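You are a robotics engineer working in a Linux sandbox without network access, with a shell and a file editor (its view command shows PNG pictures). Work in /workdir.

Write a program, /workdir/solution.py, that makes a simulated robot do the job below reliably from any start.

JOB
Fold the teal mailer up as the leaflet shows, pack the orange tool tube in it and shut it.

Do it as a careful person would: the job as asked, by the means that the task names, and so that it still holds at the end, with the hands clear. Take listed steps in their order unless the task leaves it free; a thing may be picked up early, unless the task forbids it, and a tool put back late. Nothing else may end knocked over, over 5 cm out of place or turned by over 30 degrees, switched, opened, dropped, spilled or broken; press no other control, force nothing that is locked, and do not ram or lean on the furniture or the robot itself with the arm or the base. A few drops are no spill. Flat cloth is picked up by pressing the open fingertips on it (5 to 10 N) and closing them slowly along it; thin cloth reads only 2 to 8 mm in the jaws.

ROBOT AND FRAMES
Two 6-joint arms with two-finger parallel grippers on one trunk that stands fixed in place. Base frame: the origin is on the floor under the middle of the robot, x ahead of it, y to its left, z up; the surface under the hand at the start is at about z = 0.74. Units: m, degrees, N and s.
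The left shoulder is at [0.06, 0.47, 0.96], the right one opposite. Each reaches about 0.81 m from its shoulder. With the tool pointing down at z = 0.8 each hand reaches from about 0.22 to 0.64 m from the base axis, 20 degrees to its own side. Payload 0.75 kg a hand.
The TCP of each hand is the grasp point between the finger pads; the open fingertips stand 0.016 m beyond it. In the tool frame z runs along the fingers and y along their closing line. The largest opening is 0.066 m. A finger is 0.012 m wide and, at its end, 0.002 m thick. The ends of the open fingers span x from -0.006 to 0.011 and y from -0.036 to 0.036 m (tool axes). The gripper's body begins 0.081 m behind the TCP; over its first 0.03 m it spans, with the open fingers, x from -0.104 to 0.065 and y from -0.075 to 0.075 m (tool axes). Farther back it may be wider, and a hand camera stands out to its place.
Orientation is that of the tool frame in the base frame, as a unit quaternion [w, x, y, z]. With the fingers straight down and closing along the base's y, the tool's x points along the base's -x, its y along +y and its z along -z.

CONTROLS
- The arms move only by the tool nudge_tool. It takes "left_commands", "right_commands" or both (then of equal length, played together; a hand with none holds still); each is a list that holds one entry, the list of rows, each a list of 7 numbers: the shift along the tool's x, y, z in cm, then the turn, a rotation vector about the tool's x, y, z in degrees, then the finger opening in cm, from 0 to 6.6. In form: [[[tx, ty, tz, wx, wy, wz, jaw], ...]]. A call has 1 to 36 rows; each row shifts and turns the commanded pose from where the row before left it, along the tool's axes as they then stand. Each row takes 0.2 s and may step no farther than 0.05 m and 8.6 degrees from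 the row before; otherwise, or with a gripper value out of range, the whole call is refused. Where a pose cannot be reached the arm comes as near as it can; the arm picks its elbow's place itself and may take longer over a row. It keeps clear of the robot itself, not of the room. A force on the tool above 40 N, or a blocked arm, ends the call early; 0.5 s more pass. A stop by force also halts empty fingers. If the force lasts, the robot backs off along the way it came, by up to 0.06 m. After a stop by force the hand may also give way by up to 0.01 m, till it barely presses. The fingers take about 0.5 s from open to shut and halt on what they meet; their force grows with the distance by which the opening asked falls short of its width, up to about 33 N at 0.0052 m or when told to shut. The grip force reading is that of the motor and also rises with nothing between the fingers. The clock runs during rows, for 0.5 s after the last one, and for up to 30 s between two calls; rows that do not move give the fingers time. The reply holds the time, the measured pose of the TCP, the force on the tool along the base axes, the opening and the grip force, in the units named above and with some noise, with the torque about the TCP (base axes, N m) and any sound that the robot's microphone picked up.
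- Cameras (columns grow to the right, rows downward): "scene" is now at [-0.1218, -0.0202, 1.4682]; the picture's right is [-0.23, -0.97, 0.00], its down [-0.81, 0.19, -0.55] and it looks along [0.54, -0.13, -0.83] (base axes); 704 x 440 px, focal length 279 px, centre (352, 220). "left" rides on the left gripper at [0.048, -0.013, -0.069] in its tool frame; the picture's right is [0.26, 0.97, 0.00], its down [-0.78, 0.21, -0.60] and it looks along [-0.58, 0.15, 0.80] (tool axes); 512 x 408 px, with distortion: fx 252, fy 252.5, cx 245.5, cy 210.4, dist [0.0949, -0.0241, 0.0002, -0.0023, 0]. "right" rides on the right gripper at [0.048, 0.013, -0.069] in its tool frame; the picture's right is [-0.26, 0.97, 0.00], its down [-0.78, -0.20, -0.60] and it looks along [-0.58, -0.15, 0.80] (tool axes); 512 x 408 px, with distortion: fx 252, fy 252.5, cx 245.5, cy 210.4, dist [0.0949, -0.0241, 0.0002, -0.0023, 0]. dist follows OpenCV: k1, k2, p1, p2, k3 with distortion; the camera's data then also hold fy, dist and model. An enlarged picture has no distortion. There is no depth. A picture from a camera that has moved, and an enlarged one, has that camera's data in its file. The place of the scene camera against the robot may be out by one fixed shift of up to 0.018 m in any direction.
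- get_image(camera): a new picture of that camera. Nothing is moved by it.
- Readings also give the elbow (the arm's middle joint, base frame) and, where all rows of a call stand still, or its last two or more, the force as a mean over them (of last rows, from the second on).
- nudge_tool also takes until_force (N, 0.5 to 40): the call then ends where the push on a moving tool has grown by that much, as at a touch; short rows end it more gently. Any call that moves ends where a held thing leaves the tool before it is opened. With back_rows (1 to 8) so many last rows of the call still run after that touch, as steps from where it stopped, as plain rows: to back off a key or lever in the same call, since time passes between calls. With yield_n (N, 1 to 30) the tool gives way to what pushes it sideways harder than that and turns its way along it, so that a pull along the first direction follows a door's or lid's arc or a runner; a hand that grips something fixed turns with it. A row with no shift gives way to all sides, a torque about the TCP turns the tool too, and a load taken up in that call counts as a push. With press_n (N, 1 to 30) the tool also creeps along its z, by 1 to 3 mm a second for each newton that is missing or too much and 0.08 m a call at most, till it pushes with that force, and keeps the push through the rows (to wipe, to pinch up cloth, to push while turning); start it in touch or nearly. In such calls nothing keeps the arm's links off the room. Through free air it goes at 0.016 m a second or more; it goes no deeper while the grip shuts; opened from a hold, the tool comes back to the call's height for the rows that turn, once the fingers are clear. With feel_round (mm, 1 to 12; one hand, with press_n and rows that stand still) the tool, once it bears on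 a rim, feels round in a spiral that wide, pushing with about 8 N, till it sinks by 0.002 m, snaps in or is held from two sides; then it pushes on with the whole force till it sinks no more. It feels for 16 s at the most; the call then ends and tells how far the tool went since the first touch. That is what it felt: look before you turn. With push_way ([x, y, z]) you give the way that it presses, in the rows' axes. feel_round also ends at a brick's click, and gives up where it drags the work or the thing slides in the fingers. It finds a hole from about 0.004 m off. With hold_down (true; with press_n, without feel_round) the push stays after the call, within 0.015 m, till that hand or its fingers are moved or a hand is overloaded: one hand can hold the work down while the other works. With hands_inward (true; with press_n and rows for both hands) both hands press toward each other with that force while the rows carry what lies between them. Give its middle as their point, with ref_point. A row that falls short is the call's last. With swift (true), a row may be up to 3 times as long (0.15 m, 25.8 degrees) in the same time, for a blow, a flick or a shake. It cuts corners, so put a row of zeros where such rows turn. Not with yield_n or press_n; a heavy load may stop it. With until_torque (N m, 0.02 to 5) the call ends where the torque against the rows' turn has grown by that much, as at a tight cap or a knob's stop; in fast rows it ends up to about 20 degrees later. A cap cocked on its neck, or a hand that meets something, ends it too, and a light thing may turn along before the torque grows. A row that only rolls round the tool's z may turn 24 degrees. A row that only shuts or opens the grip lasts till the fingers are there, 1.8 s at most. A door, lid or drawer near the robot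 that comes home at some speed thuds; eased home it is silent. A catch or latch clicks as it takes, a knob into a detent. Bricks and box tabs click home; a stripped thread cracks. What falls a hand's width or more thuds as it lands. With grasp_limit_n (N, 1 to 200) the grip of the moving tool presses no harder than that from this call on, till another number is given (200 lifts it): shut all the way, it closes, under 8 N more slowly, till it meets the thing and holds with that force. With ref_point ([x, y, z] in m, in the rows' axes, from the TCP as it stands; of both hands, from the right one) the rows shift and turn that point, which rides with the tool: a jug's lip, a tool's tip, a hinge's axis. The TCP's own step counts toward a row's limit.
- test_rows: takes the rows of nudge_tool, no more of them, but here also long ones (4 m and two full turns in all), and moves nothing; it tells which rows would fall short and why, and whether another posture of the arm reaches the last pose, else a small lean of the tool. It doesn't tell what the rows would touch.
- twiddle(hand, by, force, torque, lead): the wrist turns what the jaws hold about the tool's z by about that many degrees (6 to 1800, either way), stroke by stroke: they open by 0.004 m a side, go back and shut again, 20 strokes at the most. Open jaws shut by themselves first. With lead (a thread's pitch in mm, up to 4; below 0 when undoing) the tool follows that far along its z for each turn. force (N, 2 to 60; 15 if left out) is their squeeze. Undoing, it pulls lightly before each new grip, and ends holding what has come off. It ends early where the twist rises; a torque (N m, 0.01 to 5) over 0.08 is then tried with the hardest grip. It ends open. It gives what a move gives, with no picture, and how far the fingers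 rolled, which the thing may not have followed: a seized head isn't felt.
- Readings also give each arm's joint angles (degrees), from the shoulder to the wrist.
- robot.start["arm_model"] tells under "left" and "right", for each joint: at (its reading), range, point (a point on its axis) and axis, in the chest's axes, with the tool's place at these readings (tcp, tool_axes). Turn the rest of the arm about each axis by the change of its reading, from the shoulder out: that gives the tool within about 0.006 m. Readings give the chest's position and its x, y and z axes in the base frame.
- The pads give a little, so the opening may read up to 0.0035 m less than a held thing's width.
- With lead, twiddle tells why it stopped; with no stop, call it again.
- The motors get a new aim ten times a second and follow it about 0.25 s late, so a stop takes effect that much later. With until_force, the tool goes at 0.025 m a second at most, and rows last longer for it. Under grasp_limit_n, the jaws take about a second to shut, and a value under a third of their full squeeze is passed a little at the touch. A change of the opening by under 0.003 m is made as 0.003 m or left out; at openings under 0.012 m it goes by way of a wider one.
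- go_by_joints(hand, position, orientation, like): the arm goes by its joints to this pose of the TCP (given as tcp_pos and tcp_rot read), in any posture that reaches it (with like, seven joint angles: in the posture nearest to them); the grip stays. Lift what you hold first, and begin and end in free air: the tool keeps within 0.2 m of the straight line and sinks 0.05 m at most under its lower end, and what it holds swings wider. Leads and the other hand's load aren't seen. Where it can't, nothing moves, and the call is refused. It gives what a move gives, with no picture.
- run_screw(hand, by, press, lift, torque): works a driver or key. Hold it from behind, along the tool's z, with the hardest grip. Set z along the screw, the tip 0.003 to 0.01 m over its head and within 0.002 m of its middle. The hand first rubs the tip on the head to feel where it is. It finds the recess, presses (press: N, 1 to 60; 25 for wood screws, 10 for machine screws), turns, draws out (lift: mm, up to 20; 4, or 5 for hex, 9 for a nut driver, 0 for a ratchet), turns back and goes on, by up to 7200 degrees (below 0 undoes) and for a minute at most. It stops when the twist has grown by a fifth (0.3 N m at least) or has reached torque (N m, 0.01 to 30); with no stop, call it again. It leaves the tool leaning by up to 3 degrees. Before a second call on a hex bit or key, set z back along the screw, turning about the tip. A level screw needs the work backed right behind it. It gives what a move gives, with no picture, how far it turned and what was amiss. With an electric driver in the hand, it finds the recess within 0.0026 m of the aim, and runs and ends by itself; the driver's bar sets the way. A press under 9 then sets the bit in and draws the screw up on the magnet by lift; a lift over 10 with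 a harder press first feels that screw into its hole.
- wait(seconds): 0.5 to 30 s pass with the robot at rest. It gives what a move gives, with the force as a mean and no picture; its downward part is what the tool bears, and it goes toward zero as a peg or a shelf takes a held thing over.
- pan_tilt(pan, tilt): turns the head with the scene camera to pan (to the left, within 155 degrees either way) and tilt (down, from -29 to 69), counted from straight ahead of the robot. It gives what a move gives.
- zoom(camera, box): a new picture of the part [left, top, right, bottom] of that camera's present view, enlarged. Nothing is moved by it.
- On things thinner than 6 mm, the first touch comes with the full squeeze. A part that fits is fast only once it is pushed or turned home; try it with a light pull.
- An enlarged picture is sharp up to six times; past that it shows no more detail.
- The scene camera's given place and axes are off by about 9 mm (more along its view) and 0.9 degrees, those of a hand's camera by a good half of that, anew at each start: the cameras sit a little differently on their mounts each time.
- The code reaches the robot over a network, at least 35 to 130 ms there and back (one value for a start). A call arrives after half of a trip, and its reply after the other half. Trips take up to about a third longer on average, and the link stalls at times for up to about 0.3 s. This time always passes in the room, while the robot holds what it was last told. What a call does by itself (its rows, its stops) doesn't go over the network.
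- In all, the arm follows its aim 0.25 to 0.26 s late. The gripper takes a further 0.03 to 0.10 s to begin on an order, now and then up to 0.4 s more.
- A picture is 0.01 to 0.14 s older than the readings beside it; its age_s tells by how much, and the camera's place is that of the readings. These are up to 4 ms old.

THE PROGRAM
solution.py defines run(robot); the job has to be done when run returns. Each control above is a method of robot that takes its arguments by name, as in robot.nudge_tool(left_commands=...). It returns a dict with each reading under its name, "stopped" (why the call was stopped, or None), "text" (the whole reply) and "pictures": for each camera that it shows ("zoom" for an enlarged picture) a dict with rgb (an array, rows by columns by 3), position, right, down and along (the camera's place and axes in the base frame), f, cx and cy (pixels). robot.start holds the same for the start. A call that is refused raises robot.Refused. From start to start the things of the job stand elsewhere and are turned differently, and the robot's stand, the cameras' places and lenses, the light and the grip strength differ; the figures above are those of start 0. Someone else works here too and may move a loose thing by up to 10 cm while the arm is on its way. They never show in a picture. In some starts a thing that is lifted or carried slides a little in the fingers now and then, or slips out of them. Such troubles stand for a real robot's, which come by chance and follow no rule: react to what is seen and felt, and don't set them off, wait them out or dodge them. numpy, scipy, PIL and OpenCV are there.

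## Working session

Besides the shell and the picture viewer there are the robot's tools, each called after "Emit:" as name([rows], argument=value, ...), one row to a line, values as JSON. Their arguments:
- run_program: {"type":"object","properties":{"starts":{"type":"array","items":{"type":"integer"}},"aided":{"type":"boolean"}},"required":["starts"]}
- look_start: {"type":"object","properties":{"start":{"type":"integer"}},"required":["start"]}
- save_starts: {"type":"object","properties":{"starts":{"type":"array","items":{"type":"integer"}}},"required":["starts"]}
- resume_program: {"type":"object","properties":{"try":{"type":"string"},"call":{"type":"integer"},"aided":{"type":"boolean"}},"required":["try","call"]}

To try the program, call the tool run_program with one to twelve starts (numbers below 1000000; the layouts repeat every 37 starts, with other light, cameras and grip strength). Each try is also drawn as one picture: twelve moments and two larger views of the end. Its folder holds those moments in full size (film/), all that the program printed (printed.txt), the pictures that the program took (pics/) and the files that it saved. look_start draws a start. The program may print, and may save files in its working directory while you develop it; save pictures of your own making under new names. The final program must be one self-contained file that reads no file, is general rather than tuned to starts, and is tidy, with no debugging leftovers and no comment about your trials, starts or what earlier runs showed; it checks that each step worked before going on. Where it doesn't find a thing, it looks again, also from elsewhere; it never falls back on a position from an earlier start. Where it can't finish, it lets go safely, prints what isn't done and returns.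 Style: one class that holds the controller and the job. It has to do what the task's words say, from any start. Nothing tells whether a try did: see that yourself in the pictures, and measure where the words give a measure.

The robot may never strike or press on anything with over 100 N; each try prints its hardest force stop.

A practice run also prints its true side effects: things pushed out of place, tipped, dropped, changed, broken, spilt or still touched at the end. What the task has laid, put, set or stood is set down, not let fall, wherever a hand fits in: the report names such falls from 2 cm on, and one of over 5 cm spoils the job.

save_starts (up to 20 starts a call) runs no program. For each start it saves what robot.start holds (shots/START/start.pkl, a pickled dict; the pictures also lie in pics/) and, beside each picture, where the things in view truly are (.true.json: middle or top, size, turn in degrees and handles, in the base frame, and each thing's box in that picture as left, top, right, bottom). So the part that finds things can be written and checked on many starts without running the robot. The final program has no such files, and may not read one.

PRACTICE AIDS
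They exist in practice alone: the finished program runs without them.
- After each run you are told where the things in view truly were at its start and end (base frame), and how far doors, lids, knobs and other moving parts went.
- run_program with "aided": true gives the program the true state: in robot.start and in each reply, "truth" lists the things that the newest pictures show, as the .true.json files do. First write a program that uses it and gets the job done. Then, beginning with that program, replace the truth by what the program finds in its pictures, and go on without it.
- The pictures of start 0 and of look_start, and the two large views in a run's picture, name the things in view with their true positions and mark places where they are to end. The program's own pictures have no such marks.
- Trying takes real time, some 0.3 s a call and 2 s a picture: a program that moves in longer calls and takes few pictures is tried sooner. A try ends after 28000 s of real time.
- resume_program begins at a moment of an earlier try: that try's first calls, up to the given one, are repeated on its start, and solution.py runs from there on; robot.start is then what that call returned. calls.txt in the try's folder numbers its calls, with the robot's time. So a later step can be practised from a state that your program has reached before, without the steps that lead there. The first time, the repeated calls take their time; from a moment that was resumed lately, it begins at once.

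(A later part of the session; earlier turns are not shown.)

```bash
cd /workdir; ls -R runs/002_start4; cut -c1-400 runs/002_start4/printed.txt | head -12; cat runs/002_start4/calls.txt
```

```text
runs/002_start4:
calls.txt
film
film.png
pics
printed.txt
solution.py

runs/002_start4/film:
00_0s.png
01_0s.png
02_0s.png
03_1s.png
04_1s.png
05_1s.png
06_1s.png
07_1s.png
08_1s.png
09_1s.png
10_1s.png
11_1s.png

runs/002_start4/pics:
000_left.json
000_left.png
000_right.json
000_right.png
000_scene.json
000_scene.png
001_zoom.json
001_zoom.png
002_zoom.json
002_zoom.png
003_zoom.json
003_zoom.png
004_zoom.json
004_zoom.png
005_zoom.json
005_zoom.png
006_zoom.json
006_zoom.png
007_zoom.json
007_zoom.png
008_scene.json
008_scene.png
dict_keys(['stopped', 'text', 't', 'left_tcp_pos', 'left_tcp_rot', 'left_contact_force', 'left_wrist_torque', 'left_grip_width', 'left_grip_force', 'left_joint angles', 'left_elbow', 'right_tcp_pos', 'right_tcp_rot', 'right_contact_force', 'right_wrist_torque', 'right_grip_width', 'right_grip_force', 'right_joint angles', 'right_elbow', 'chest position', 'chest axes', 'head pan, tilt', 'truth', 'p
[{'name': 'teal mailer', 'centre': [0.338, -0.158, 0.741], 'size': [0.186, 0.113, 0.003], 'yaw': -99.0, 'tilt': 0, 'foot_top_z': [0.74, 0.743]}, {'name': 'orange tool tube', 'centre': [0.588, 0.007, 0.753], 'size': [0.131, 0.027, 0.027], 'yaw': 170.0, 'tilt': 0, 'foot_top_z': [0.74, 0.767]}, {'name': 'teal mailer inside', 'top': [0.342, -0.158, 0.743], 'size': [0.142, 0.086], 'yaw': -99.0}, {'name
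leaf (440, 704, 3) {'position': array([-0.1185,  0.0071,  1.4694]), 'right': array([ 0.0799, -0.9968,  0.    ]), 'down': array([-0.8231, -0.066 , -0.5641]), 'along': array([ 0.5623,  0.0451, -0.8257]), 'f': 1178.8, 'cx': 79.5, 'cy': 710.8, 'age_s': 0.027}
leaf1 (440, 704, 3) {'position': array([-0.1185,  0.0071,  1.4694]), 'right': array([ 0.0799, -0.9968,  0.    ]), 'down': array([-0.8231, -0.066 , -0.5641]), 'along': array([ 0.5623,  0.0451, -0.8257]), 'f': 2884.7, 'cx': 16.6, 'cy': 1648.7, 'age_s': 0.028}
leaf2 (440, 704, 3) {'position': array([-0.1185,  0.0071,  1.4694]), 'right': array([ 0.0799, -0.9968,  0.    ]), 'down': array([-0.8231, -0.066 , -0.5641]), 'along': array([ 0.5623,  0.0451, -0.8257]), 'f': 2884.7, 'cx': -646.0, 'cy': 1648.7, 'age_s': 0.028}
leaf3 (440, 704, 3) {'position': array([-0.1185,  0.0071,  1.4694]), 'right': array([ 0.0799, -0.9968,  0.    ]), 'down': array([-0.823 , -0.066 , -0.5641]), 'along': array([ 0.5623,  0.0451, -0.8257]), 'f': 2884.7, 'cx': 16.6, 'cy': 1358.8, 'age_s': 0.048}
leaf4 (440, 704, 3) {'position': array([-0.1185,  0.0071,  1.4694]), 'right': array([ 0.0799, -0.9968,  0.    ]), 'down': array([-0.823 , -0.066 , -0.5641]), 'along': array([ 0.5623,  0.0451, -0.8257]), 'f': 2043.3, 'cx': -266.9, 'cy': 938.7, 'age_s': 0.049}
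blank (440, 704, 3) {'position': array([-0.1185,  0.0071,  1.4694]), 'right': array([ 0.0799, -0.9968,  0.    ]), 'down': array([-0.823 , -0.066 , -0.5641]), 'along': array([ 0.5623,  0.0451, -0.8257]), 'f': 957.8, 'cx': 123.8, 'cy': 220.0, 'age_s': 0.049}
tube (440, 704, 3) {'position': array([-0.1185,  0.0071,  1.4694]), 'right': array([ 0.0799, -0.9968,  0.    ]), 'down': array([-0.823 , -0.066 , -0.5641]), 'along': array([ 0.5623,  0.0451, -0.8257]), 'f': 2786.3, 'cx': 188.0, 'cy': 720.0, 'age_s': 0.049}
{'stopped': None, 'text': 'taken', 'taken': '', 'truth': [{'name': 'teal mailer', 'centre': [0.338, -0.158, 0.741], 'size': [0.186, 0.113, 0.003], 'yaw': -99.0, 'tilt': 0, 'foot_top_z': [0.74, 0.743]}, {'name': 'orange tool tube', 'centre': [0.588, 0.007, 0.753], 'size': [0.131, 0.027, 0.027], 'yaw': 170.0, 'tilt': 0, 'foot_top_z': [0.74, 0.767]}, {'name': 'teal mailer inside', 'top': [0.342, -0.1
        [107, 110,  96],
        [106, 111,  98],
1 0.1 s zoom
2 0.2 s zoom
3 0.3 s zoom
4 0.4 s zoom
5 0.5 s zoom
6 0.6 s zoom
7 0.7 s zoom
8 0.8 s get_image
```

```bash
cd /workdir; cat > mont.py <<'EOF'
import sys
from PIL import Image, ImageDraw
def mont(files, cols=2, out='/workdir/m.png', scale=1.0):
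    ims=[Image.open(f).convert('RGB') for f in files]
    ims=[i.resize((int(i.width*scale),int(i.height*scale)),Image.LANCZOS) if scale!=1 else i for i in ims]
    w=max(i.width for i in ims); h=max(i.height for i in ims)
    rows=(len(ims)+cols-1)//cols
    W=Image.new('RGB',(w*cols,h*rows))
    for k,i in enumerate(ims):
        W.paste(i,((k%cols)*w,(k//cols)*h))
        d=ImageDraw.Draw(W); d.rectangle([(k%cols)*w,(k//cols)*h,(k%cols)*w+110,(k//cols)*h+12],fill=(0,0,0)); d.text(((k%cols)*w+2,(k//cols)*h),files[k].split('/')[-1],fill=(255,255,0))
    W.save(out)
if __name__=='__main__':
    mont(sys.argv[3:],int(sys.argv[1]),scale=float(sys.argv[2]))
EOF
python3 mont.py 2 1.3 runs/002_start4/pics/00[2-7]_zoom.png
```

```text
(no output)
```

View /workdir/m.png

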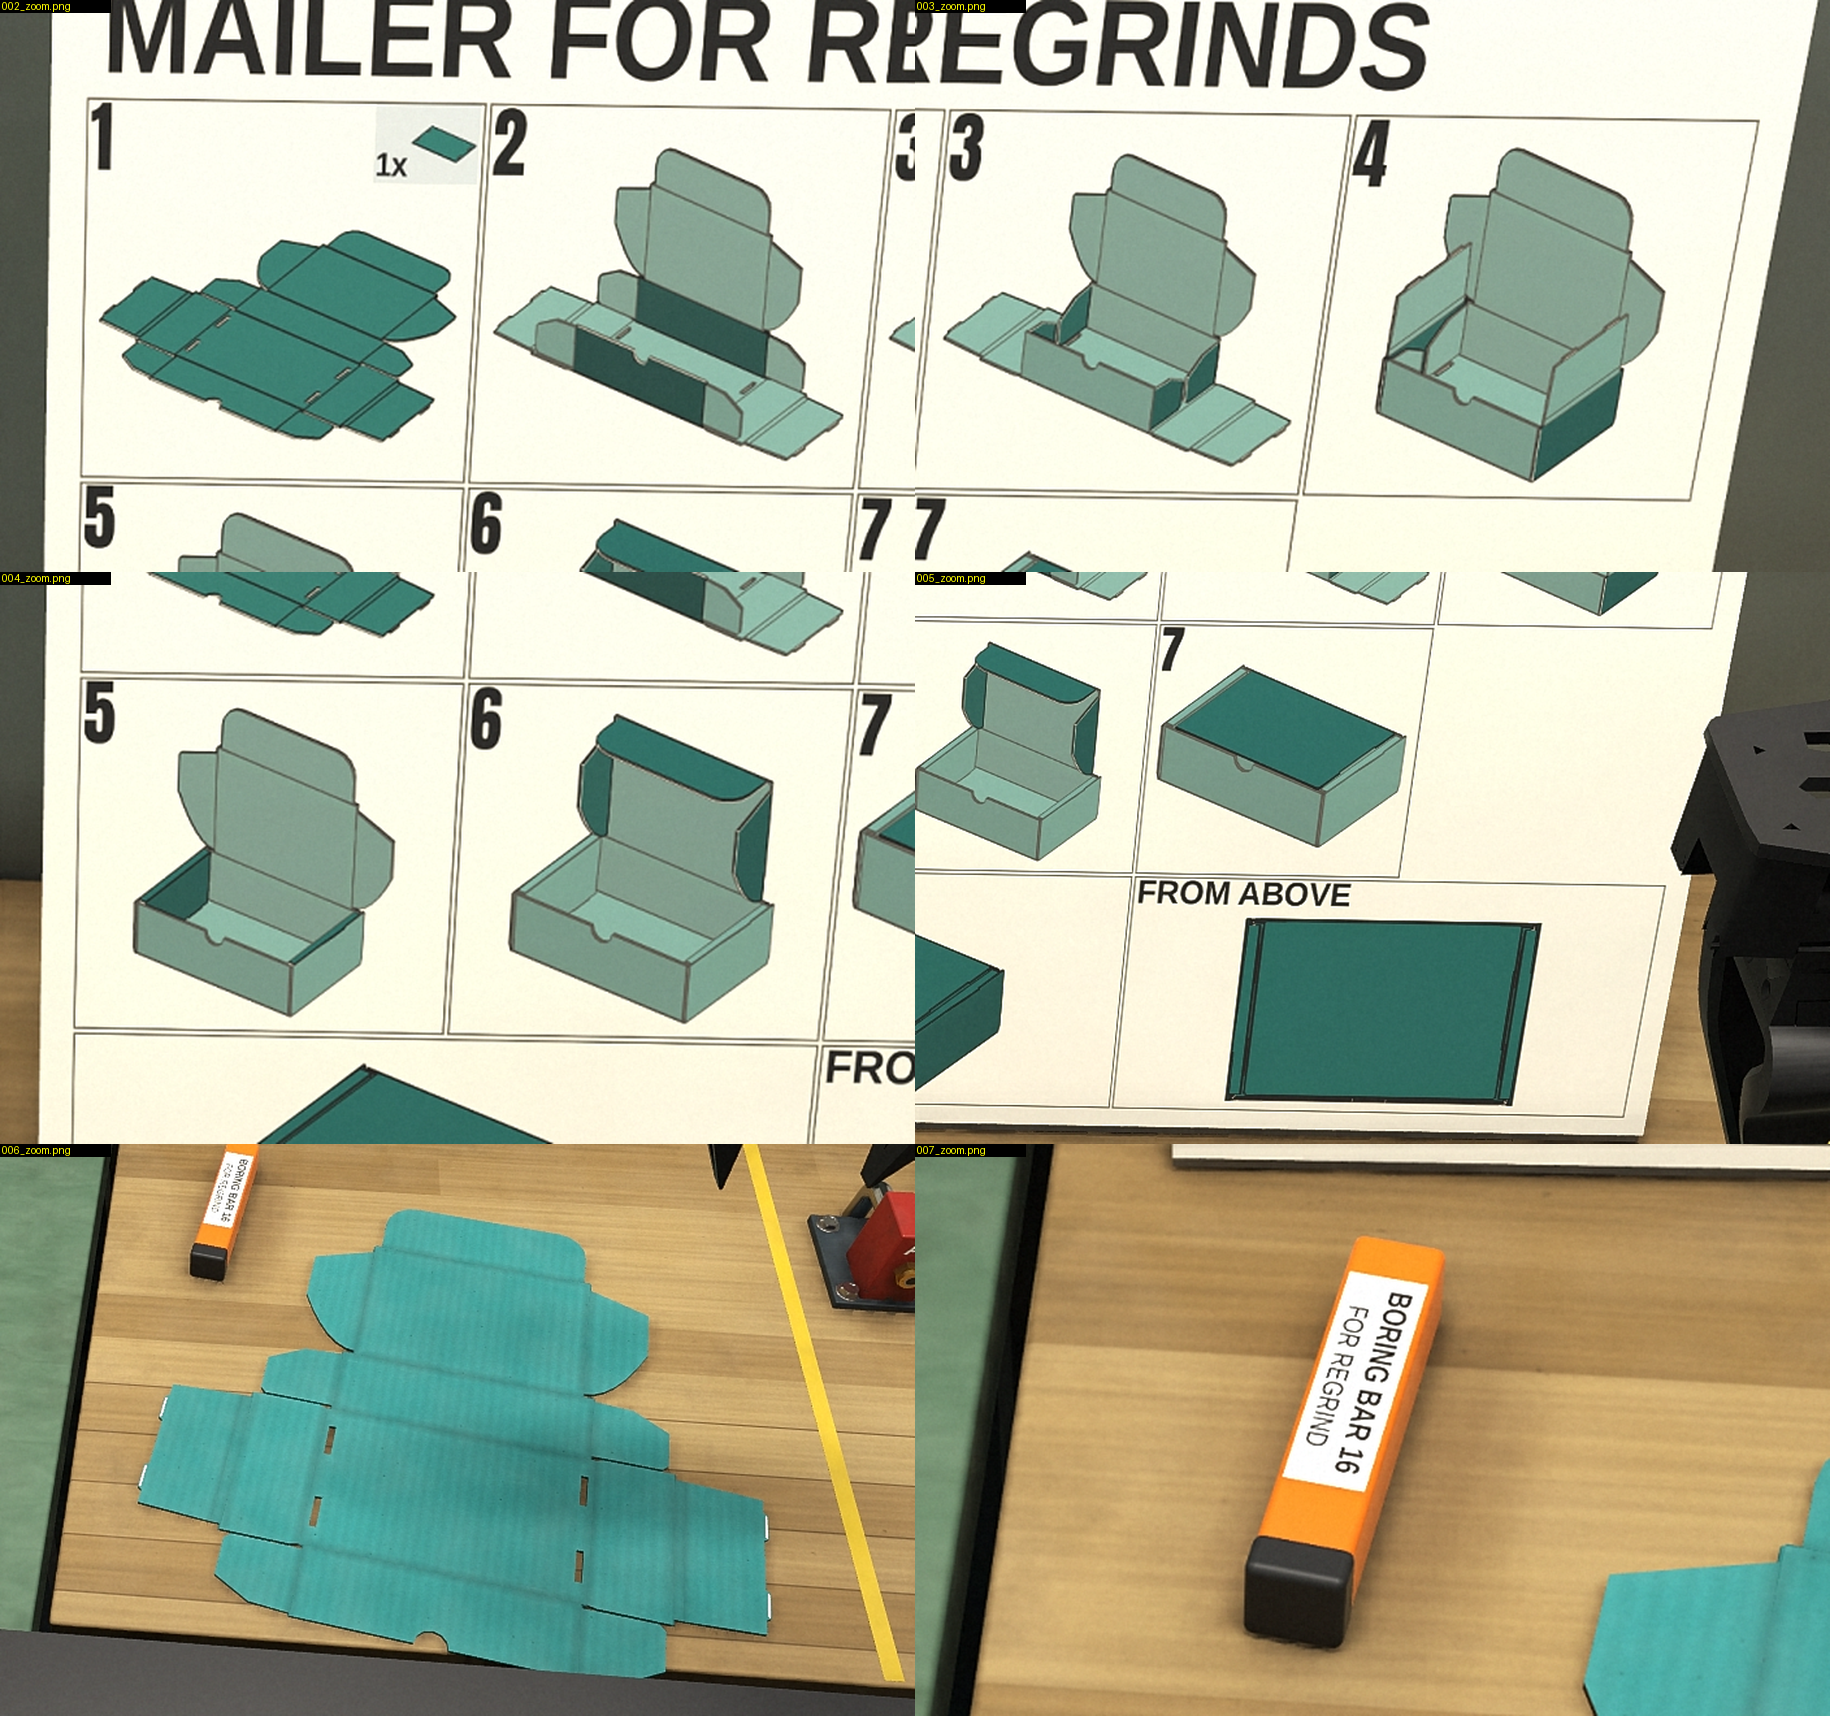

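View /workdir/runs/002_start4/film.png

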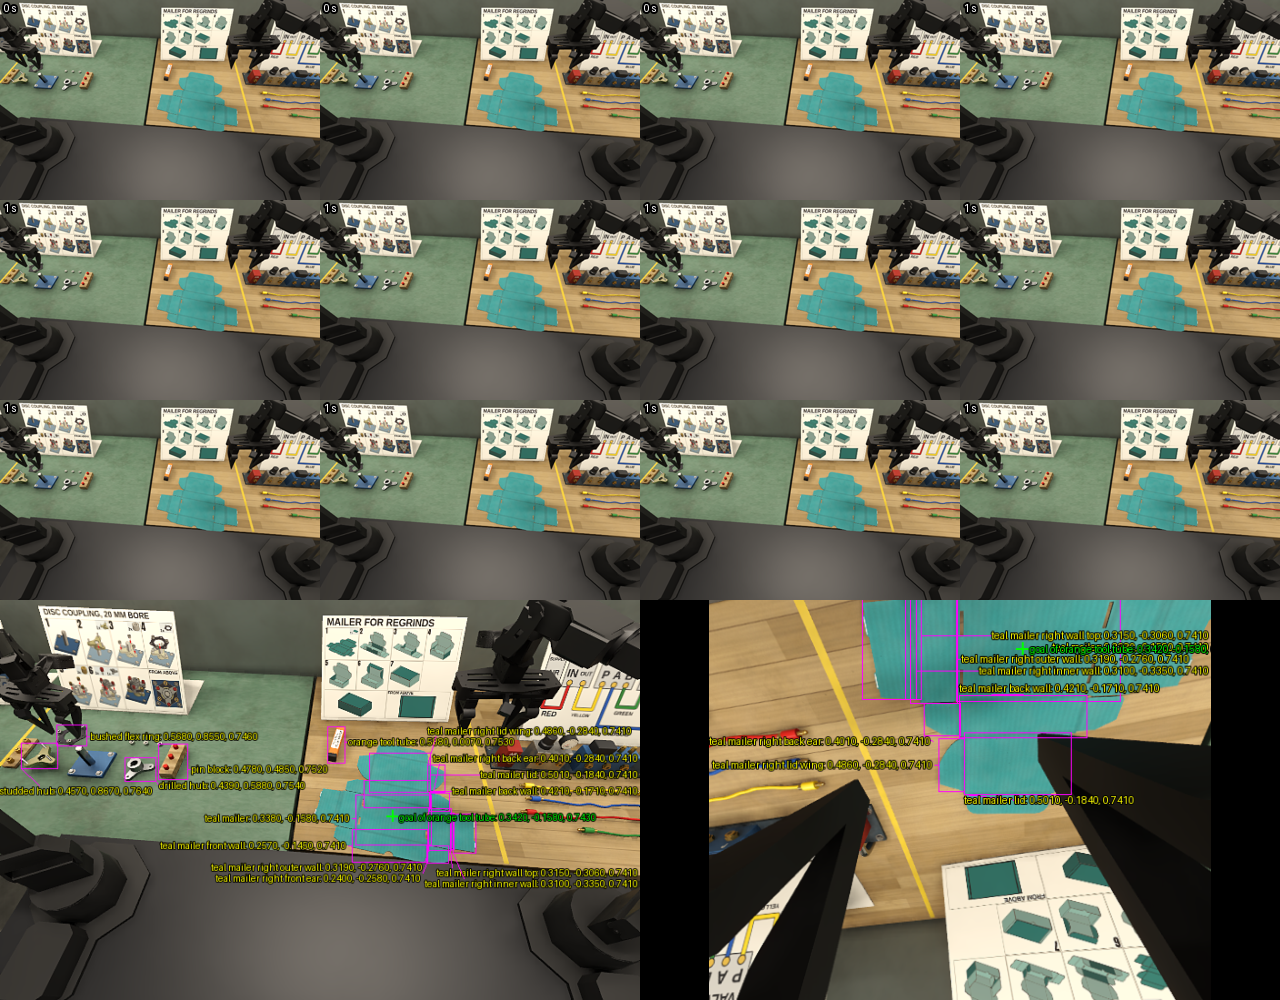

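```bash
cd /workdir; cat > solution.py <<'EOF'
import numpy as np, time, os, sys
from scipy.spatial.transform import Rotation as Ro
def Rq(q): return Ro.from_quat([q[1],q[2],q[3],q[0]]).as_matrix()
def qR(R):
    q=Ro.from_matrix(R).as_quat(); return [float(q[3]),float(q[0]),float(q[1]),float(q[2])]
def show(r,h):
    print('  ',{k.replace(h+'_',''):v for k,v in r.items() if k.startswith(h) or k in('t','stopped')}, list(r.get('pictures',{}).keys()))
def run(robot):
    print(os.getcwd(), os.listdir('.'), os.path.exists('/workdir/mont.py'), [a for a in dir(robot) if not a.startswith('_')])
    def zoomat(P,half=40):
        c=robot.start['pictures']['scene']
        d=np.array(P)-c['position']; z=d@c['along']
        u=c['cx']+c['f']*(d@c['right'])/z; v=c['cy']+c['f']*(d@c['down'])/z
        return robot.zoom(camera='scene',box=[u-half*1.6,v-half,u+half*1.6,v+half])
    t=time.time()
    r=robot.nudge_tool(right_commands=[[[0,0,0,0,0,0,6.6]]*2]); show(r,'right'); print(r['text']); print(time.time()-t)
    for i in range(4):
        r=robot.nudge_tool(right_commands=[[[0,0,2,0,0,0,6.6]]]); show(r,'right')
    for i in range(4):
        r=robot.nudge_tool(right_commands=[[[0,0,0,0,0,0,6.6]]]); show(r,'right')
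    for i in range(4):
        r=robot.nudge_tool(right_commands=[[[0,0.1,0,0,0,0,6.6]]]); show(r,'right')
    for i in range(6):
        r=robot.nudge_tool(right_commands=[[[0,-0.1,0,0,0,0,6.6]]]); show(r,'right')
    print(time.time()-t)
    R0=np.diag([-1.,1,-1])
    P=[0.33,-0.15,0.86]
    for yaw,jaw in ((0,6.6),(0,0),(90,0),(45,3)):
        R=Ro.from_euler('z',yaw,degrees=True).as_matrix()@Ro.from_euler('y',0,degrees=True).as_matrix()@R0
        r=robot.go_by_joints(hand='right',position=P,orientation=qR(R)); show(r,'right')
        r=robot.nudge_tool(right_commands=[[[0,0,0,0,0,0,jaw]]*2]); show(r,'right')
        zoomat(np.array(P)+[0,0,0.05],45)
        robot.get_image(camera='right')
    print(time.time()-t)
    print(robot.test_rows(right_commands=[[[0,40,0,0,0,0,0]]]))
EOF
```

```text
(no output)
```

Emit:
run_program(starts=[4])

```text
start 4: the program ran to its end; ended at 27 s after 36 calls; force stops 0; side effects: none; picture: runs/003_start4/film.png
truly, at the start (base frame, m): teal mailer middle [0.338, -0.158, 0.741], turned -99.0 degrees; orange tool tube middle [0.588, 0.007, 0.753], turned 170.0 degrees; teal mailer inside top [0.342, -0.158, 0.743], turned -99.0 degrees; drilled hub middle [0.439, 0.588, 0.754], turned -110.0 degrees; pin block middle [0.478, 0.485, 0.752], turned -90.0 degrees; studded hub middle [0.457, 0.867, 0.764], turned -76.0 degrees; teal mailer right outer wall middle [0.319, -0.276, 0.741], turned to -0.0 degrees (shut 90.0, open 0.0); teal mailer right wall top middle [0.315, -0.306, 0.741], turned to 0.0 degrees (shut 90.0, open 0.0); teal mailer right back ear middle [0.401, -0.284, 0.741], turned to 0.0 degrees (shut 90.0, open 0.0); teal mailer right inner wall middle [0.31, -0.335, 0.741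], turned to 0.0 degrees (shut 90.0, open 0.0); teal mailer right front ear middle [0.24, -0.258, 0.741], turned to -0.0 degrees (shut 90.0, open 0.0); teal mailer back wall middle [0.421, -0.171, 0.741], turned to -0.0 degrees (shut 90.0, open 0.0); teal mailer front wall middle [0.257, -0.145, 0.741], turned to 0.0 degrees (shut 90.0, open 0.0); teal mailer right lid wing middle [0.486, -0.284, 0.741], turned to 0.0 degrees (shut 90.0, open 0.0); bushed flex ring middle [0.568, 0.855, 0.746], turned -65.0 degrees; teal mailer lid middle [0.501, -0.184, 0.741], turned to -0.0 degrees (shut 90.0, open 0.0)
truly, at the end (base frame, m): teal mailer middle [0.338, -0.158, 0.741], turned -99.0 degrees; orange tool tube middle [0.588, 0.007, 0.753], turned 170.0 degrees; teal mailer inside top [0.342, -0.158, 0.743], turned -99.0 degrees; teal mailer front wall middle [0.257, -0.145, 0.741], turned to 0.0 degrees (shut 90.0, open 0.0); teal mailer back wall middle [0.421, -0.171, 0.741], turned to -0.0 degrees (shut 90.0, open 0.0); teal mailer left outer wall middle [0.357, -0.039, 0.741], turned to -0.0 degrees (shut 90.0, open 0.0); teal mailer right outer wall middle [0.319, -0.276, 0.741], turned to -0.0 degrees (shut 90.0, open 0.0); teal mailer left front ear middle [0.276, -0.032, 0.741], turned to -0.0 degrees (shut 90.0, open 0.0); teal mailer right front ear middle [0.24, -0.258, 0.741], turned to -0.0 degrees (shut 90.0, open 0.0); teal mailer left back ear middle [0.437, -0.058, 0.741], turned to 0.0 degrees (shut 90.0, open 0.0); teal mailer right back ear middle [0.401, -0.284, 0.741], turned to 0.0 degrees (shut 90.0, open 0.0); teal mailer left wall top middle [0.362, -0.01, 0.741], turned to 0.0 degrees (shut 90.0, open 0.0); teal mailer right wall top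 middle [0.315, -0.306, 0.741], turned to 0.0 degrees (shut 90.0, open 0.0); teal mailer lid middle [0.501, -0.184, 0.741], turned to -0.0 degrees (shut 90.0, open 0.0); teal mailer left inner wall middle [0.367, 0.019, 0.741], turned to 0.0 degrees (shut 90.0, open 0.0); teal mailer right inner wall middle [0.31, -0.335, 0.741], turned to 0.0 degrees (shut 90.0, open 0.0)
truly, parts that move: teal mailer right outer wall turns from 90 (shut) to 0 (open) degrees: -0 at the start, -0 to -0 on the way, -0 at the end; teal mailer right wall top turns from 90 (shut) to 0 (open) degrees: 0 at the start, 0 to 0 on the way, 0 at the end; teal mailer right back ear turns from 90 (shut) to 0 (open) degrees: 0 at the start, 0 to 0 on the way, 0 at the end; teal mailer right inner wall turns from 90 (shut) to 0 (open) degrees: 0 at the start, 0 to 0 on the way, 0 at the end; teal mailer right front ear turns from 90 (shut) to 0 (open) degrees: -0 at the start, -0 to -0 on the way, -0 at the end; teal mailer back wall turns from 90 (shut) to 0 (open) degrees: -0 at the start, -0 to -0 on the way, -0 at the end; teal mailer front wall turns from 90 (shut) to 0 (open) degrees: 0 at the start, 0 to 0 on the way, 0 at the end; teal mailer right lid wing turns from 90 (shut) to 0 (open) degrees: 0 at the start, 0 to 0 on the way, 0 at the end
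[]
   {'stopped': None, 't': 20.5, 'tcp_pos': [0.3278, -0.1531, 0.8557], 'tcp_rot': [-0.005, 0.001, 1.0, -0.006], 'contact_force': [-2.7, -3.4, -0.3], 'mean force': [-2.59, -2.89, 0.4], 'wrist_torque': [0.09, -0.06, -0.04], 'grip_width': 0.0, 'grip_force': 19.7, 'joint angles': [49.8, 21.5, 0.0, 101.1, 0.0, 58.2, 49.8], 'elbow': [0.1671, -0.3441, 1.2169], "right joints allow a turn about the tool's z of": [120.0, -220.0]} []
   {'stopped': None, 't': 22.6, 'tcp_pos': [0.3286, -0.1526, 0.8553], 'tcp_rot': [-0.006, -0.705, 0.709, -0.001], 'contact_force': [-2.1, -2.5, 0.6], 'wrist_torque': [0.02, -0.03, -0.01], 'grip_width': 0.0, 'grip_force': 19.8, 'joint angles': [49.8, 21.6, 0.0, 101.1, -0.1, 58.0, -39.9], 'elbow': [0.167, -0.3431, 1.2171]} []
   {'stopped': None, 't': 23.6, 'tcp_pos': [0.3286, -0.1525, 0.8553], 'tcp_rot': [-0.006, -0.705, 0.709, -0.001], 'contact_force': [-2.3, -2.1, 1.1], 'mean force': [-1.15, -2.09, 0.58], 'wrist_torque': [0.01, 0.0, 0.0], 'grip_width': 0.0, 'grip_force': 20.0, 'joint angles': [49.8, 21.6, 0.0, 101.1, -0.1, 58.0, -39.9], 'elbow': [0.167, -0.3431, 1.2171], "right joints allow a turn about the tool's z of": [210.0, -130.0]} []
   {'stopped': None, 't': 25.2, 'tcp_pos': [0.3287, -0.1524, 0.8553], 'tcp_rot': [-0.004, -0.386, 0.923, -0.004], 'contact_force': [-1.2, -1.2, -0.2], 'wrist_torque': [0.05, -0.06, 0.01], 'grip_width': 0.0, 'grip_force': 19.6, 'joint angles': [49.8, 21.6, 0.0, 101.1, -0.1, 58.0, 4.4], 'elbow': [0.167, -0.3431, 1.2171]} []
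   {'stopped': None, 't': 26.4, 'tcp_pos': [0.3287, -0.1524, 0.8552], 'tcp_rot': [-0.005, -0.383, 0.924, -0.004], 'contact_force': [-0.4, -0.4, -0.5], 'mean force': [-0.88, -1.25, -0.06], 'wrist_torque': [0.04, -0.06, -0.01], 'grip_width': 0.03, 'grip_force': 0.0, 'joint angles': [49.8, 21.6, 0.0, 101.0, -0.1, 58.1, 4.8], 'elbow': [0.167, -0.3431, 1.2171], "right joints allow a turn about the tool's z of": [170.0, -180.0]} []
21.145410776138306
{'stopped': None, 'text': 'right hand would fall short: row 1 (row 1: joint 2 at its end (1 is at the shoulder); short by 0.007 m and 0.0 degrees; no clear posture reaches the last pose from here; it does with the tool turned by [15.0, 0.0, 0.0] degrees about the base axes)', 'right hand would fall short': 'row 1 (row 1: joint 2 at its end (1 is at the shoulder); short by 0.007 m and 0.0 degrees; no clear posture reaches the last pose from here; it does with the tool turned by [15.0, 0.0, 0.0] degrees about the base axes)', 'pictures': {}}
```

```bash
cd /workdir; head -48 runs/003_start4/printed.txt | cut -c1-230 | sed "s/'stopped': None, //; s/'wrist_torque.*//"; ls runs/003_start4/pics; python3 mont.py 4 0.75 $(ls runs/003_start4/pics/*zoom.png) $(ls runs/003_start4/pics/*right.png | tail -4)
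```

```text
/workdir/runs/003_start4 ['.link', 'solution.py', 'printed.txt', 'pics'] True ['Refused', 'start']
   {'t': 1.5, 'tcp_pos': [0.3344, -0.2515, 1.0656], 'tcp_rot': [-0.003, -0.001, 1.0, -0.004], 'contact_force': [0.0, 0.8, 0.0], 'mean force': [0.48, 0.47, 0.53], 
t: 1.5
left_tcp_pos: [0.3822, 0.6325, 0.9548]
left_tcp_rot: [-0.017, 0.0, 1.0, -0.007]
left_contact_force: [-0.1, 0.0, -0.6]
left_mean force: [-0.03, -0.13, 0.02]
left_wrist_torque: [-0.06, 0.05, 0.02]
left_grip_width: 0.066
left_grip_force: 0.0
left_joint angles: [-26.6, 5.0, 0.0, 104.4, -0.2, 72.8, -26.6]
left_elbow: [0.1359, 0.5079, 1.2539]
right_tcp_pos: [0.3344, -0.2515, 1.0656]
right_tcp_rot: [-0.003, -0.001, 1.0, -0.004]
right_contact_force: [0.0, 0.8, 0.0]
right_mean force: [0.48, 0.47, 0.53]
right_wrist_torque: [0.01, 0.08, -0.01]
right_grip_width: 0.066
right_grip_force: 0.0
right_joint angles: [38.6, -1.3, 0.0, 90.5, -0.1, 91.3, 38.5]
right_elbow: [0.1009, -0.4371, 1.261]
right joints allow a turn about the tool's z of: [130.0, -210.0]
chest position: [0.0001, 0.0002, 0.9601]
chest axes: [[1.0, 0.0, 0.0], [0.0, 1.0, 0.0], [0.0, 0.0, 1.0]]
head pan, tilt: [4.6, 55.7]
0.7774677276611328
   {'t': 2.3, 'tcp_pos': [0.3353, -0.2508, 1.0488], 'tcp_rot': [-0.001, -0.001, 1.0, -0.002], 'contact_force': [1.8, 1.9, 1.5], 
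   {'t': 3.1, 'tcp_pos': [0.3347, -0.2512, 1.03], 'tcp_rot': [0.001, -0.001, 1.0, -0.001], 'contact_force': [0.2, -0.1, 0.8], 
   {'t': 3.9, 'tcp_pos': [0.3343, -0.2513, 1.0123], 'tcp_rot': [0.003, -0.001, 1.0, 0.002], 'contact_force': [0.5, 0.4, 2.6], 
   {'t': 4.7, 'tcp_pos': [0.3349, -0.2511, 0.9914], 'tcp_rot': [0.003, -0.001, 1.0, 0.002], 'contact_force': [0.8, 1.0, 2.2], 
   {'t': 5.5, 'tcp_pos': [0.3349, -0.2509, 0.9908], 'tcp_rot': [0.003, -0.001, 1.0, 0.001], 'contact_force': [-0.2, -0.7, 1.0], 'mean force': [0.15, 0.15, 1.85], 
   {'t': 6.3, 'tcp_pos': [0.3348, -0.251, 0.9906], 'tcp_rot': [0.003, -0.001, 1.0, 0.001], 'contact_force': [-0.3, -0.1, 2.6], 'mean force': [0.01, -0.32, 1.53], 
   {'t': 7.1, 'tcp_pos': [0.3347, -0.2511, 0.9904], 'tcp_rot': [0.003, -0.001, 1.0, 0.001], 'contact_force': [0.9, 0.2, 1.2], 'mean force': [-0.08, -0.15, 1.87], 
   {'t': 7.8, 'tcp_pos': [0.3348, -0.251, 0.9902], 'tcp_rot': [0.003, -0.001, 1.0, 0.001], 'contact_force': [-0.3, 0.0, 1.9], 'mean force': [-0.02, -0.41, 1.4], 
   {'t': 8.7, 'tcp_pos': [0.3347, -0.251, 0.9899], 'tcp_rot': [0.003, -0.001, 1.0, 0.001], 'contact_force': [-1.6, -1.2, 1.6], 
   {'t': 9.4, 'tcp_pos': [0.334, -0.2502, 0.9898], 'tcp_rot': [0.003, -0.001, 1.0, 0.0], 'contact_force': [0.4, -1.1, 0.2], 
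   {'t': 10.2, 'tcp_pos': [0.3337, -0.2499, 0.9895], 'tcp_rot': [0.002, -0.001, 1.0, 0.0], 'contact_force': [-1.6, -0.8, 0.2], 
   {'t': 11.0, 'tcp_pos': [0.3336, -0.2499, 0.9884], 'tcp_rot': [0.001, -0.001, 1.0, -0.001], 'contact_force': [-3.1, -2.1, -0.8], 
   {'t': 11.8, 'tcp_pos': [0.3337, -0.2498, 0.9884], 'tcp_rot': [0.001, -0.001, 1.0, -0.001], 'contact_force': [-1.6, -1.4, 0.7], 
   {'t': 12.7, 'tcp_pos': [0.3337, -0.2498, 0.9883], 'tcp_rot': [0.001, -0.001, 1.0, -0.001], 'contact_force': [0.8, 0.7, 1.5], 
   {'t': 13.4, 'tcp_pos': [0.3337, -0.2499, 0.988], 'tcp_rot': [0.001, -0.001, 1.0, -0.001], 'contact_force': [0.7, 1.1, 1.6], 
   {'t': 14.2, 'tcp_pos': [0.3338, -0.2501, 0.9879], 'tcp_rot': [0.001, 0.0, 1.0, -0.001], 'contact_force': [-0.4, -0.3, 0.9], 
   {'t': 15.1, 'tcp_pos': [0.3344, -0.251, 0.9877], 'tcp_rot': [0.001, 0.0, 1.0, -0.001], 'contact_force': [1.6, 1.3, 0.9], 
   {'t': 15.9, 'tcp_pos': [0.3345, -0.2521, 0.9871], 'tcp_rot': [0.0, -0.001, 1.0, -0.002], 'contact_force': [1.9, 1.1, 2.1], 
9.965806484222412
   {'t': 17.1, 'tcp_pos': [0.3275, -0.1554, 0.8565], 'tcp_rot': [-0.004, 0.0, 1.0, -0.008], 'contact_force': [-2.9, -3.5, 0.8], 
   {'t': 18.1, 'tcp_pos': [0.3276, -0.1543, 0.8557], 'tcp_rot': [-0.004, 0.0, 1.0, -0.008], 'contact_force': [-2.7, -3.3, 0.3], 'mean force': [-2.54, -3.2, 0.76], 
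   {'t': 19.1, 'tcp_pos': [0.3278, -0.1541, 0.8558], 'tcp_rot': [-0.004, 0.0, 1.0, -0.008], 'contact_force': [-2.2, -2.5, 0.1], 
000_left.json
000_left.png
000_right.json
000_right.png
000_scene.json
000_scene.png
025_zoom.json
025_zoom.png
026_right.json
026_right.png
029_zoom.json
029_zoom.png
030_right.json
030_right.png
034_zoom.json
034_zoom.png
035_right.json
035_right.png
038_zoom.json
038_zoom.png
039_right.json
039_right.png
```

View /workdir/m.png

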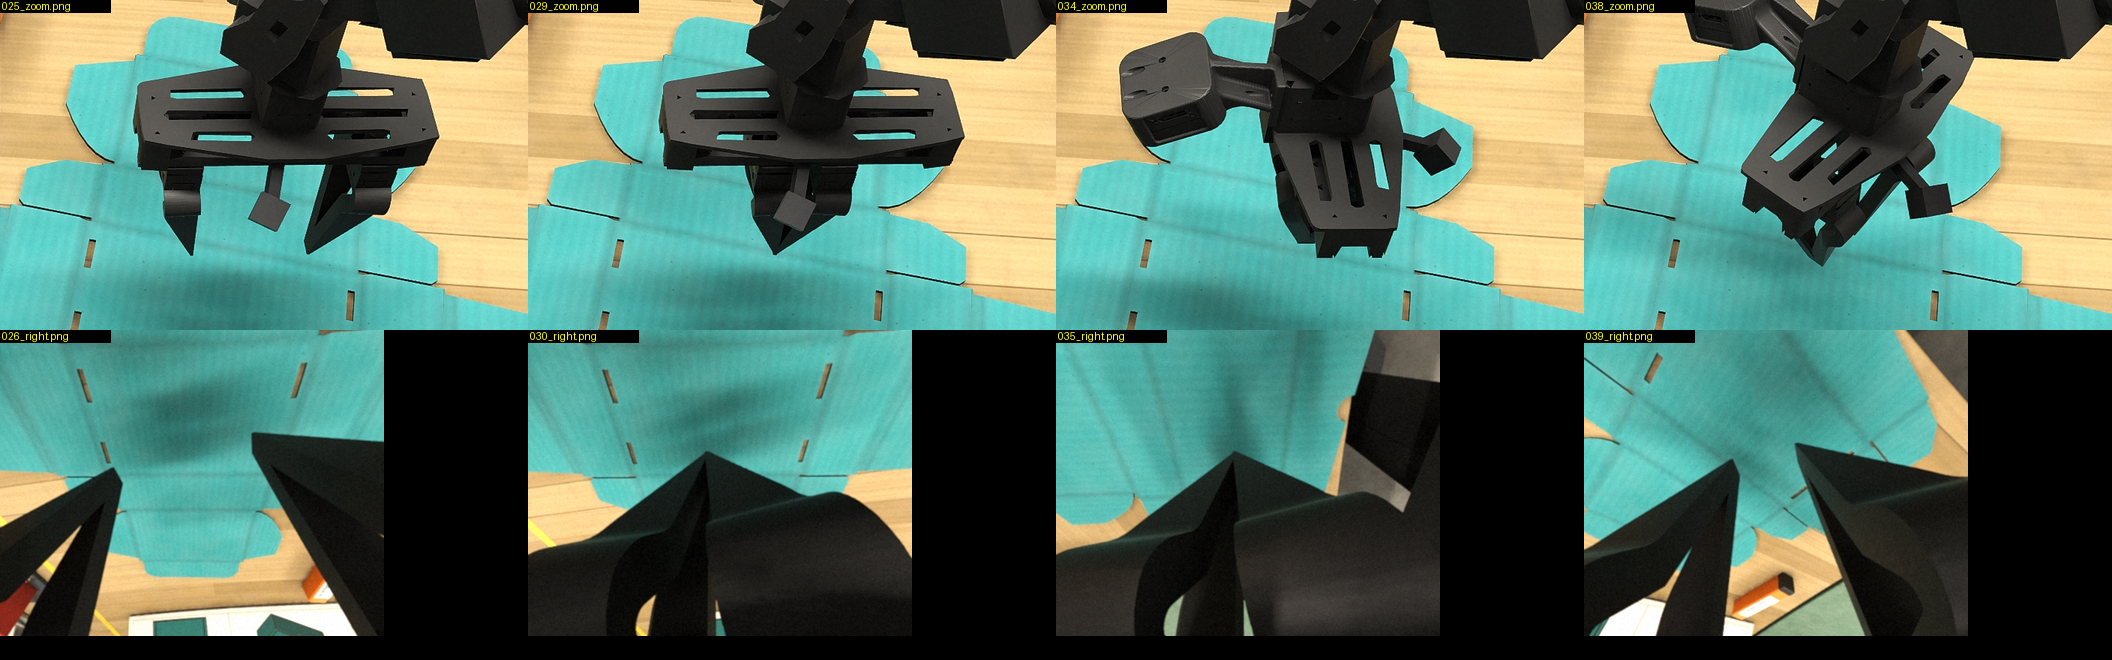

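```bash
cd /workdir
cat > dev.py <<'EOF'
import numpy as np, time, os, sys, pickle, cv2
from scipy.spatial.transform import Rotation as Ro, Slerp
def Rq(q): return Ro.from_quat([q[1],q[2],q[3],q[0]]).as_matrix()
def qR(R):
    q=Ro.from_matrix(R).as_quat(); return [float(q[3]),float(q[0]),float(q[1]),float(q[2])]
def rot(ax,deg): return Ro.from_euler(ax,deg,degrees=True).as_matrix()
def rv(R): return np.degrees(Ro.from_matrix(R).as_rotvec())
R0=np.diag([-1.,1,-1])
np.set_printoptions(precision=4,suppress=True,linewidth=200)
def zoomat(robot,P,half=40,c=None):
    c=c or robot.start['pictures']['scene']
    d=np.array(P)-c['position']; z=d@c['along']
    u=c['cx']+c['f']*(d@c['right'])/z; v=c['cy']+c['f']*(d@c['down'])/z
    return robot.zoom(camera='scene',box=[u-half*1.6,v-half,u+half*1.6,v+half])
def load(png):
    import json
    d=json.load(open(png[:-4]+'.json')); d={k:(np.array(v) if isinstance(v,list) else v) for k,v in d.items()}
    d['rgb']=cv2.imread(png)[:,:,::-1].copy(); return d
EOF
cat > solution.py <<'EOF'
import sys; sys.path.insert(0,'/workdir')
from dev import *
def run(robot):
    robot.go_by_joints(hand='right',position=[0.3,-0.5,1.05],orientation=qR(R0))
    c=np.array([0.338,-0.158,0.741]); R=rot('z',-9)
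    zoomat(robot,c+R@[0.07,0,0],75)
    for u in (-0.05,0.08,0.2):
        for v in (0.13,0,-0.13):
            zoomat(robot,c+R@[u,v,0],32)
    cam=robot.start['pictures']['scene']['position']
    P=np.array([0.33,-0.1,0.95])
    a=(P-cam)/np.linalg.norm(P-cam)
    z=np.cross(a,[1,0,0]); z/=np.linalg.norm(z); z*=np.sign(z[1])
    for k,(x,jaw) in enumerate(((a,6.6),(a,0),(np.cross(a,z),0),(-a,0))):
        R=np.c_[x,np.cross(z,x),z]
        r=robot.go_by_joints(hand='right',position=list(P),orientation=qR(R))
        r=robot.nudge_tool(right_commands=[[[0,0,0,0,0,0,jaw]]*4])
        print(r['right_tcp_pos'],r['right_tcp_rot'],r['right_joint angles'])
        zoomat(robot,P-0.07*z,62)
EOF
```

```text
(no output)
```

Emit:
run_program(starts=[4])

```text
start 4: the program ran to its end; ended at 17 s after 23 calls; force stops 0; side effects: none; picture: runs/004_start4/film.png
truly, at the start (base frame, m): teal mailer middle [0.338, -0.158, 0.741], turned -99.0 degrees; orange tool tube middle [0.588, 0.007, 0.753], turned 170.0 degrees; teal mailer inside top [0.342, -0.158, 0.743], turned -99.0 degrees; drilled hub middle [0.439, 0.588, 0.754], turned -110.0 degrees; pin block middle [0.478, 0.485, 0.752], turned -90.0 degrees; studded hub middle [0.457, 0.867, 0.764], turned -76.0 degrees; teal mailer right outer wall middle [0.319, -0.276, 0.741], turned to -0.0 degrees (shut 90.0, open 0.0); teal mailer right wall top middle [0.315, -0.306, 0.741], turned to 0.0 degrees (shut 90.0, open 0.0); teal mailer right back ear middle [0.401, -0.284, 0.741], turned to 0.0 degrees (shut 90.0, open 0.0); teal mailer right inner wall middle [0.31, -0.335, 0.741], turned to 0.0 degrees (shut 90.0, open 0.0); teal mailer right front ear middle [0.24, -0.258, 0.741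], turned to -0.0 degrees (shut 90.0, open 0.0); teal mailer back wall middle [0.421, -0.171, 0.741], turned to -0.0 degrees (shut 90.0, open 0.0); teal mailer front wall middle [0.257, -0.145, 0.741], turned to 0.0 degrees (shut 90.0, open 0.0); teal mailer right lid wing middle [0.486, -0.284, 0.741], turned to 0.0 degrees (shut 90.0, open 0.0); bushed flex ring middle [0.568, 0.855, 0.746], turned -65.0 degrees; teal mailer lid middle [0.501, -0.184, 0.741], turned to -0.0 degrees (shut 90.0, open 0.0)
truly, at the end (base frame, m): teal mailer middle [0.338, -0.158, 0.741], turned -99.0 degrees; orange tool tube middle [0.588, 0.007, 0.753], turned 170.0 degrees; teal mailer inside top [0.342, -0.158, 0.743], turned -99.0 degrees; teal mailer left outer wall middle [0.357, -0.039, 0.741], turned to -0.0 degrees (shut 90.0, open 0.0); drilled hub middle [0.439, 0.588, 0.754], turned -110.0 degrees; teal mailer front wall middle [0.257, -0.145, 0.741], turned to 0.0 degrees (shut 90.0, open 0.0); teal mailer left front ear middle [0.276, -0.032, 0.741], turned to -0.0 degrees (shut 90.0, open 0.0); teal mailer left wall top middle [0.362, -0.01, 0.741], turned to 0.0 degrees (shut 90.0, open 0.0); teal mailer left back ear middle [0.437, -0.058, 0.741], turned to 0.0 degrees (shut 90.0, open 0.0); teal mailer back wall middle [0.421, -0.171, 0.741], turned to -0.0 degrees (shut 90.0, open 0.0); teal mailer left inner wall middle [0.367, 0.019, 0.741], turned to 0.0 degrees (shut 90.0, open 0.0); pin block middle [0.478, 0.485, 0.752], turned -90.0 degrees; teal mailer right outer wall middle [0.319, -0.276, 0.741], turned to -0.0 degrees (shut 90.0, open 0.0); teal mailer right front ear middle [0.24, -0.258, 0.741], turned to -0.0 degrees (shut 90.0, open 0.0); teal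 mailer left lid wing middle [0.518, -0.084, 0.741], turned to 0.0 degrees (shut 90.0, open 0.0); teal mailer lid middle [0.501, -0.184, 0.741], turned to -0.0 degrees (shut 90.0, open 0.0)
truly, parts that move: teal mailer right outer wall turns from 90 (shut) to 0 (open) degrees: -0 at the start, -0 to -0 on the way, -0 at the end; teal mailer right wall top turns from 90 (shut) to 0 (open) degrees: 0 at the start, 0 to 0 on the way, 0 at the end; teal mailer right back ear turns from 90 (shut) to 0 (open) degrees: 0 at the start, 0 to 0 on the way, 0 at the end; teal mailer right inner wall turns from 90 (shut) to 0 (open) degrees: 0 at the start, 0 to 0 on the way, 0 at the end; teal mailer right front ear turns from 90 (shut) to 0 (open) degrees: -0 at the start, -0 to -0 on the way, -0 at the end; teal mailer back wall turns from 90 (shut) to 0 (open) degrees: -0 at the start, -0 to -0 on the way, -0 at the end; teal mailer front wall turns from 90 (shut) to 0 (open) degrees: 0 at the start, 0 to 0 on the way, 0 at the end; teal mailer right lid wing turns from 90 (shut) to 0 (open) degrees: 0 at the start, 0 to 0 on the way, 0 at the end
[0.33, -0.1004, 0.9478] [-0.571, 0.705, -0.327, -0.264] [32.9, 16.5, 0.0, 126.9, 110.4, 60.9, 174.4]
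[0.3297, -0.1004, 0.9474] [-0.571, 0.705, -0.327, -0.265] [32.9, 16.6, 0.0, 127.0, 110.4, 61.0, 174.4]
[0.3289, -0.1006, 0.9469] [-0.59, 0.731, 0.266, 0.215] [32.9, 16.6, 0.0, 127.1, 110.3, 61.1, 84.6]
[0.3285, -0.1005, 0.9463] [-0.268, 0.33, 0.704, 0.569] [32.9, 16.7, 0.0, 127.1, 110.2, 61.3, -5.3]
```

```bash
cd /workdir; cat > t1.py <<'EOF'
from dev import *
import glob
fs=sorted(glob.glob('runs/004_start4/pics/*zoom.png'))
# fingers
outs=[]
P=[[0.33, -0.1004, 0.9478],[0.3297, -0.1004, 0.9474],[0.3289, -0.1006, 0.9469],[0.3285, -0.1005, 0.9463]]
Q=[[-0.571, 0.705, -0.327, -0.264],[-0.571, 0.705, -0.327, -0.265],[-0.59, 0.731, 0.266, 0.215],[-0.268, 0.33, 0.704, 0.569]]
for k,f in enumerate(fs[-4:]):
    c=load(f); R=Rq(Q[k]); s=4000
    zz,ww=np.meshgrid(np.arange(-0.2,0.04,1/s),np.arange(0.085,-0.12,-1/s))
    ax=0 if k==2 else 1
    X=np.array(P[k])+zz[...,None]*R[:,2]+ww[...,None]*R[:,ax]
    d=X-c['position']; z=d@c['along']
    im=cv2.remap(c['rgb'],(c['cx']+c['f']*(d@c['right'])/z-.5).astype('f4'),(c['cy']+c['f']*(d@c['down'])/z-.5).astype('f4'),cv2.INTER_CUBIC)
    im=(255*(im/255.)**0.6).astype('u1')
    for g in np.arange(-0.2,0.04,0.02): cv2.line(im,(int((g+0.2)*s),0),(int((g+0.2)*s),2000),(255,0,0) if abs(g)<1e-6 else (255,255,0),1)
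    for g in np.arange(-0.12,0.085,0.02): cv2.line(im,(0,int((0.085-g)*s)),(2000,int((0.085-g)*s)),(255,0,0) if abs(g)<1e-6 else (255,255,0),1)
    outs.append(im)
cv2.imwrite('m.png',np.vstack([np.hstack(outs[:2]),np.hstack(outs[2:])])[:,:,::-1])
c0=np.array([0.338,-0.158,0.7425]); R=rot('z',-9); s=3600
vv,uu=np.meshgrid(np.arange(0.23,-0.23,-1/s),np.arange(0.29,-0.13,-1/s))
X=c0+uu[...,None]*R[:,0]+vv[...,None]*R[:,1]
out=np.zeros(uu.shape+(3,),'u1')
for f in fs[:10]:
    c=load(f); d=X-c['position']; z=d@c['along']
    mx=(c['cx']+c['f']*(d@c['right'])/z-.5).astype('f4'); my=(c['cy']+c['f']*(d@c['down'])/z-.5).astype('f4')
    im=cv2.remap(c['rgb'],mx,my,cv2.INTER_CUBIC); ok=(mx>2)&(mx<701)&(my>2)&(my<437)
    out[ok]=im[ok]
cv2.imwrite('flat.png',out[:,:,::-1])
EOF
python3 t1.py
```

```text
(no output)
```

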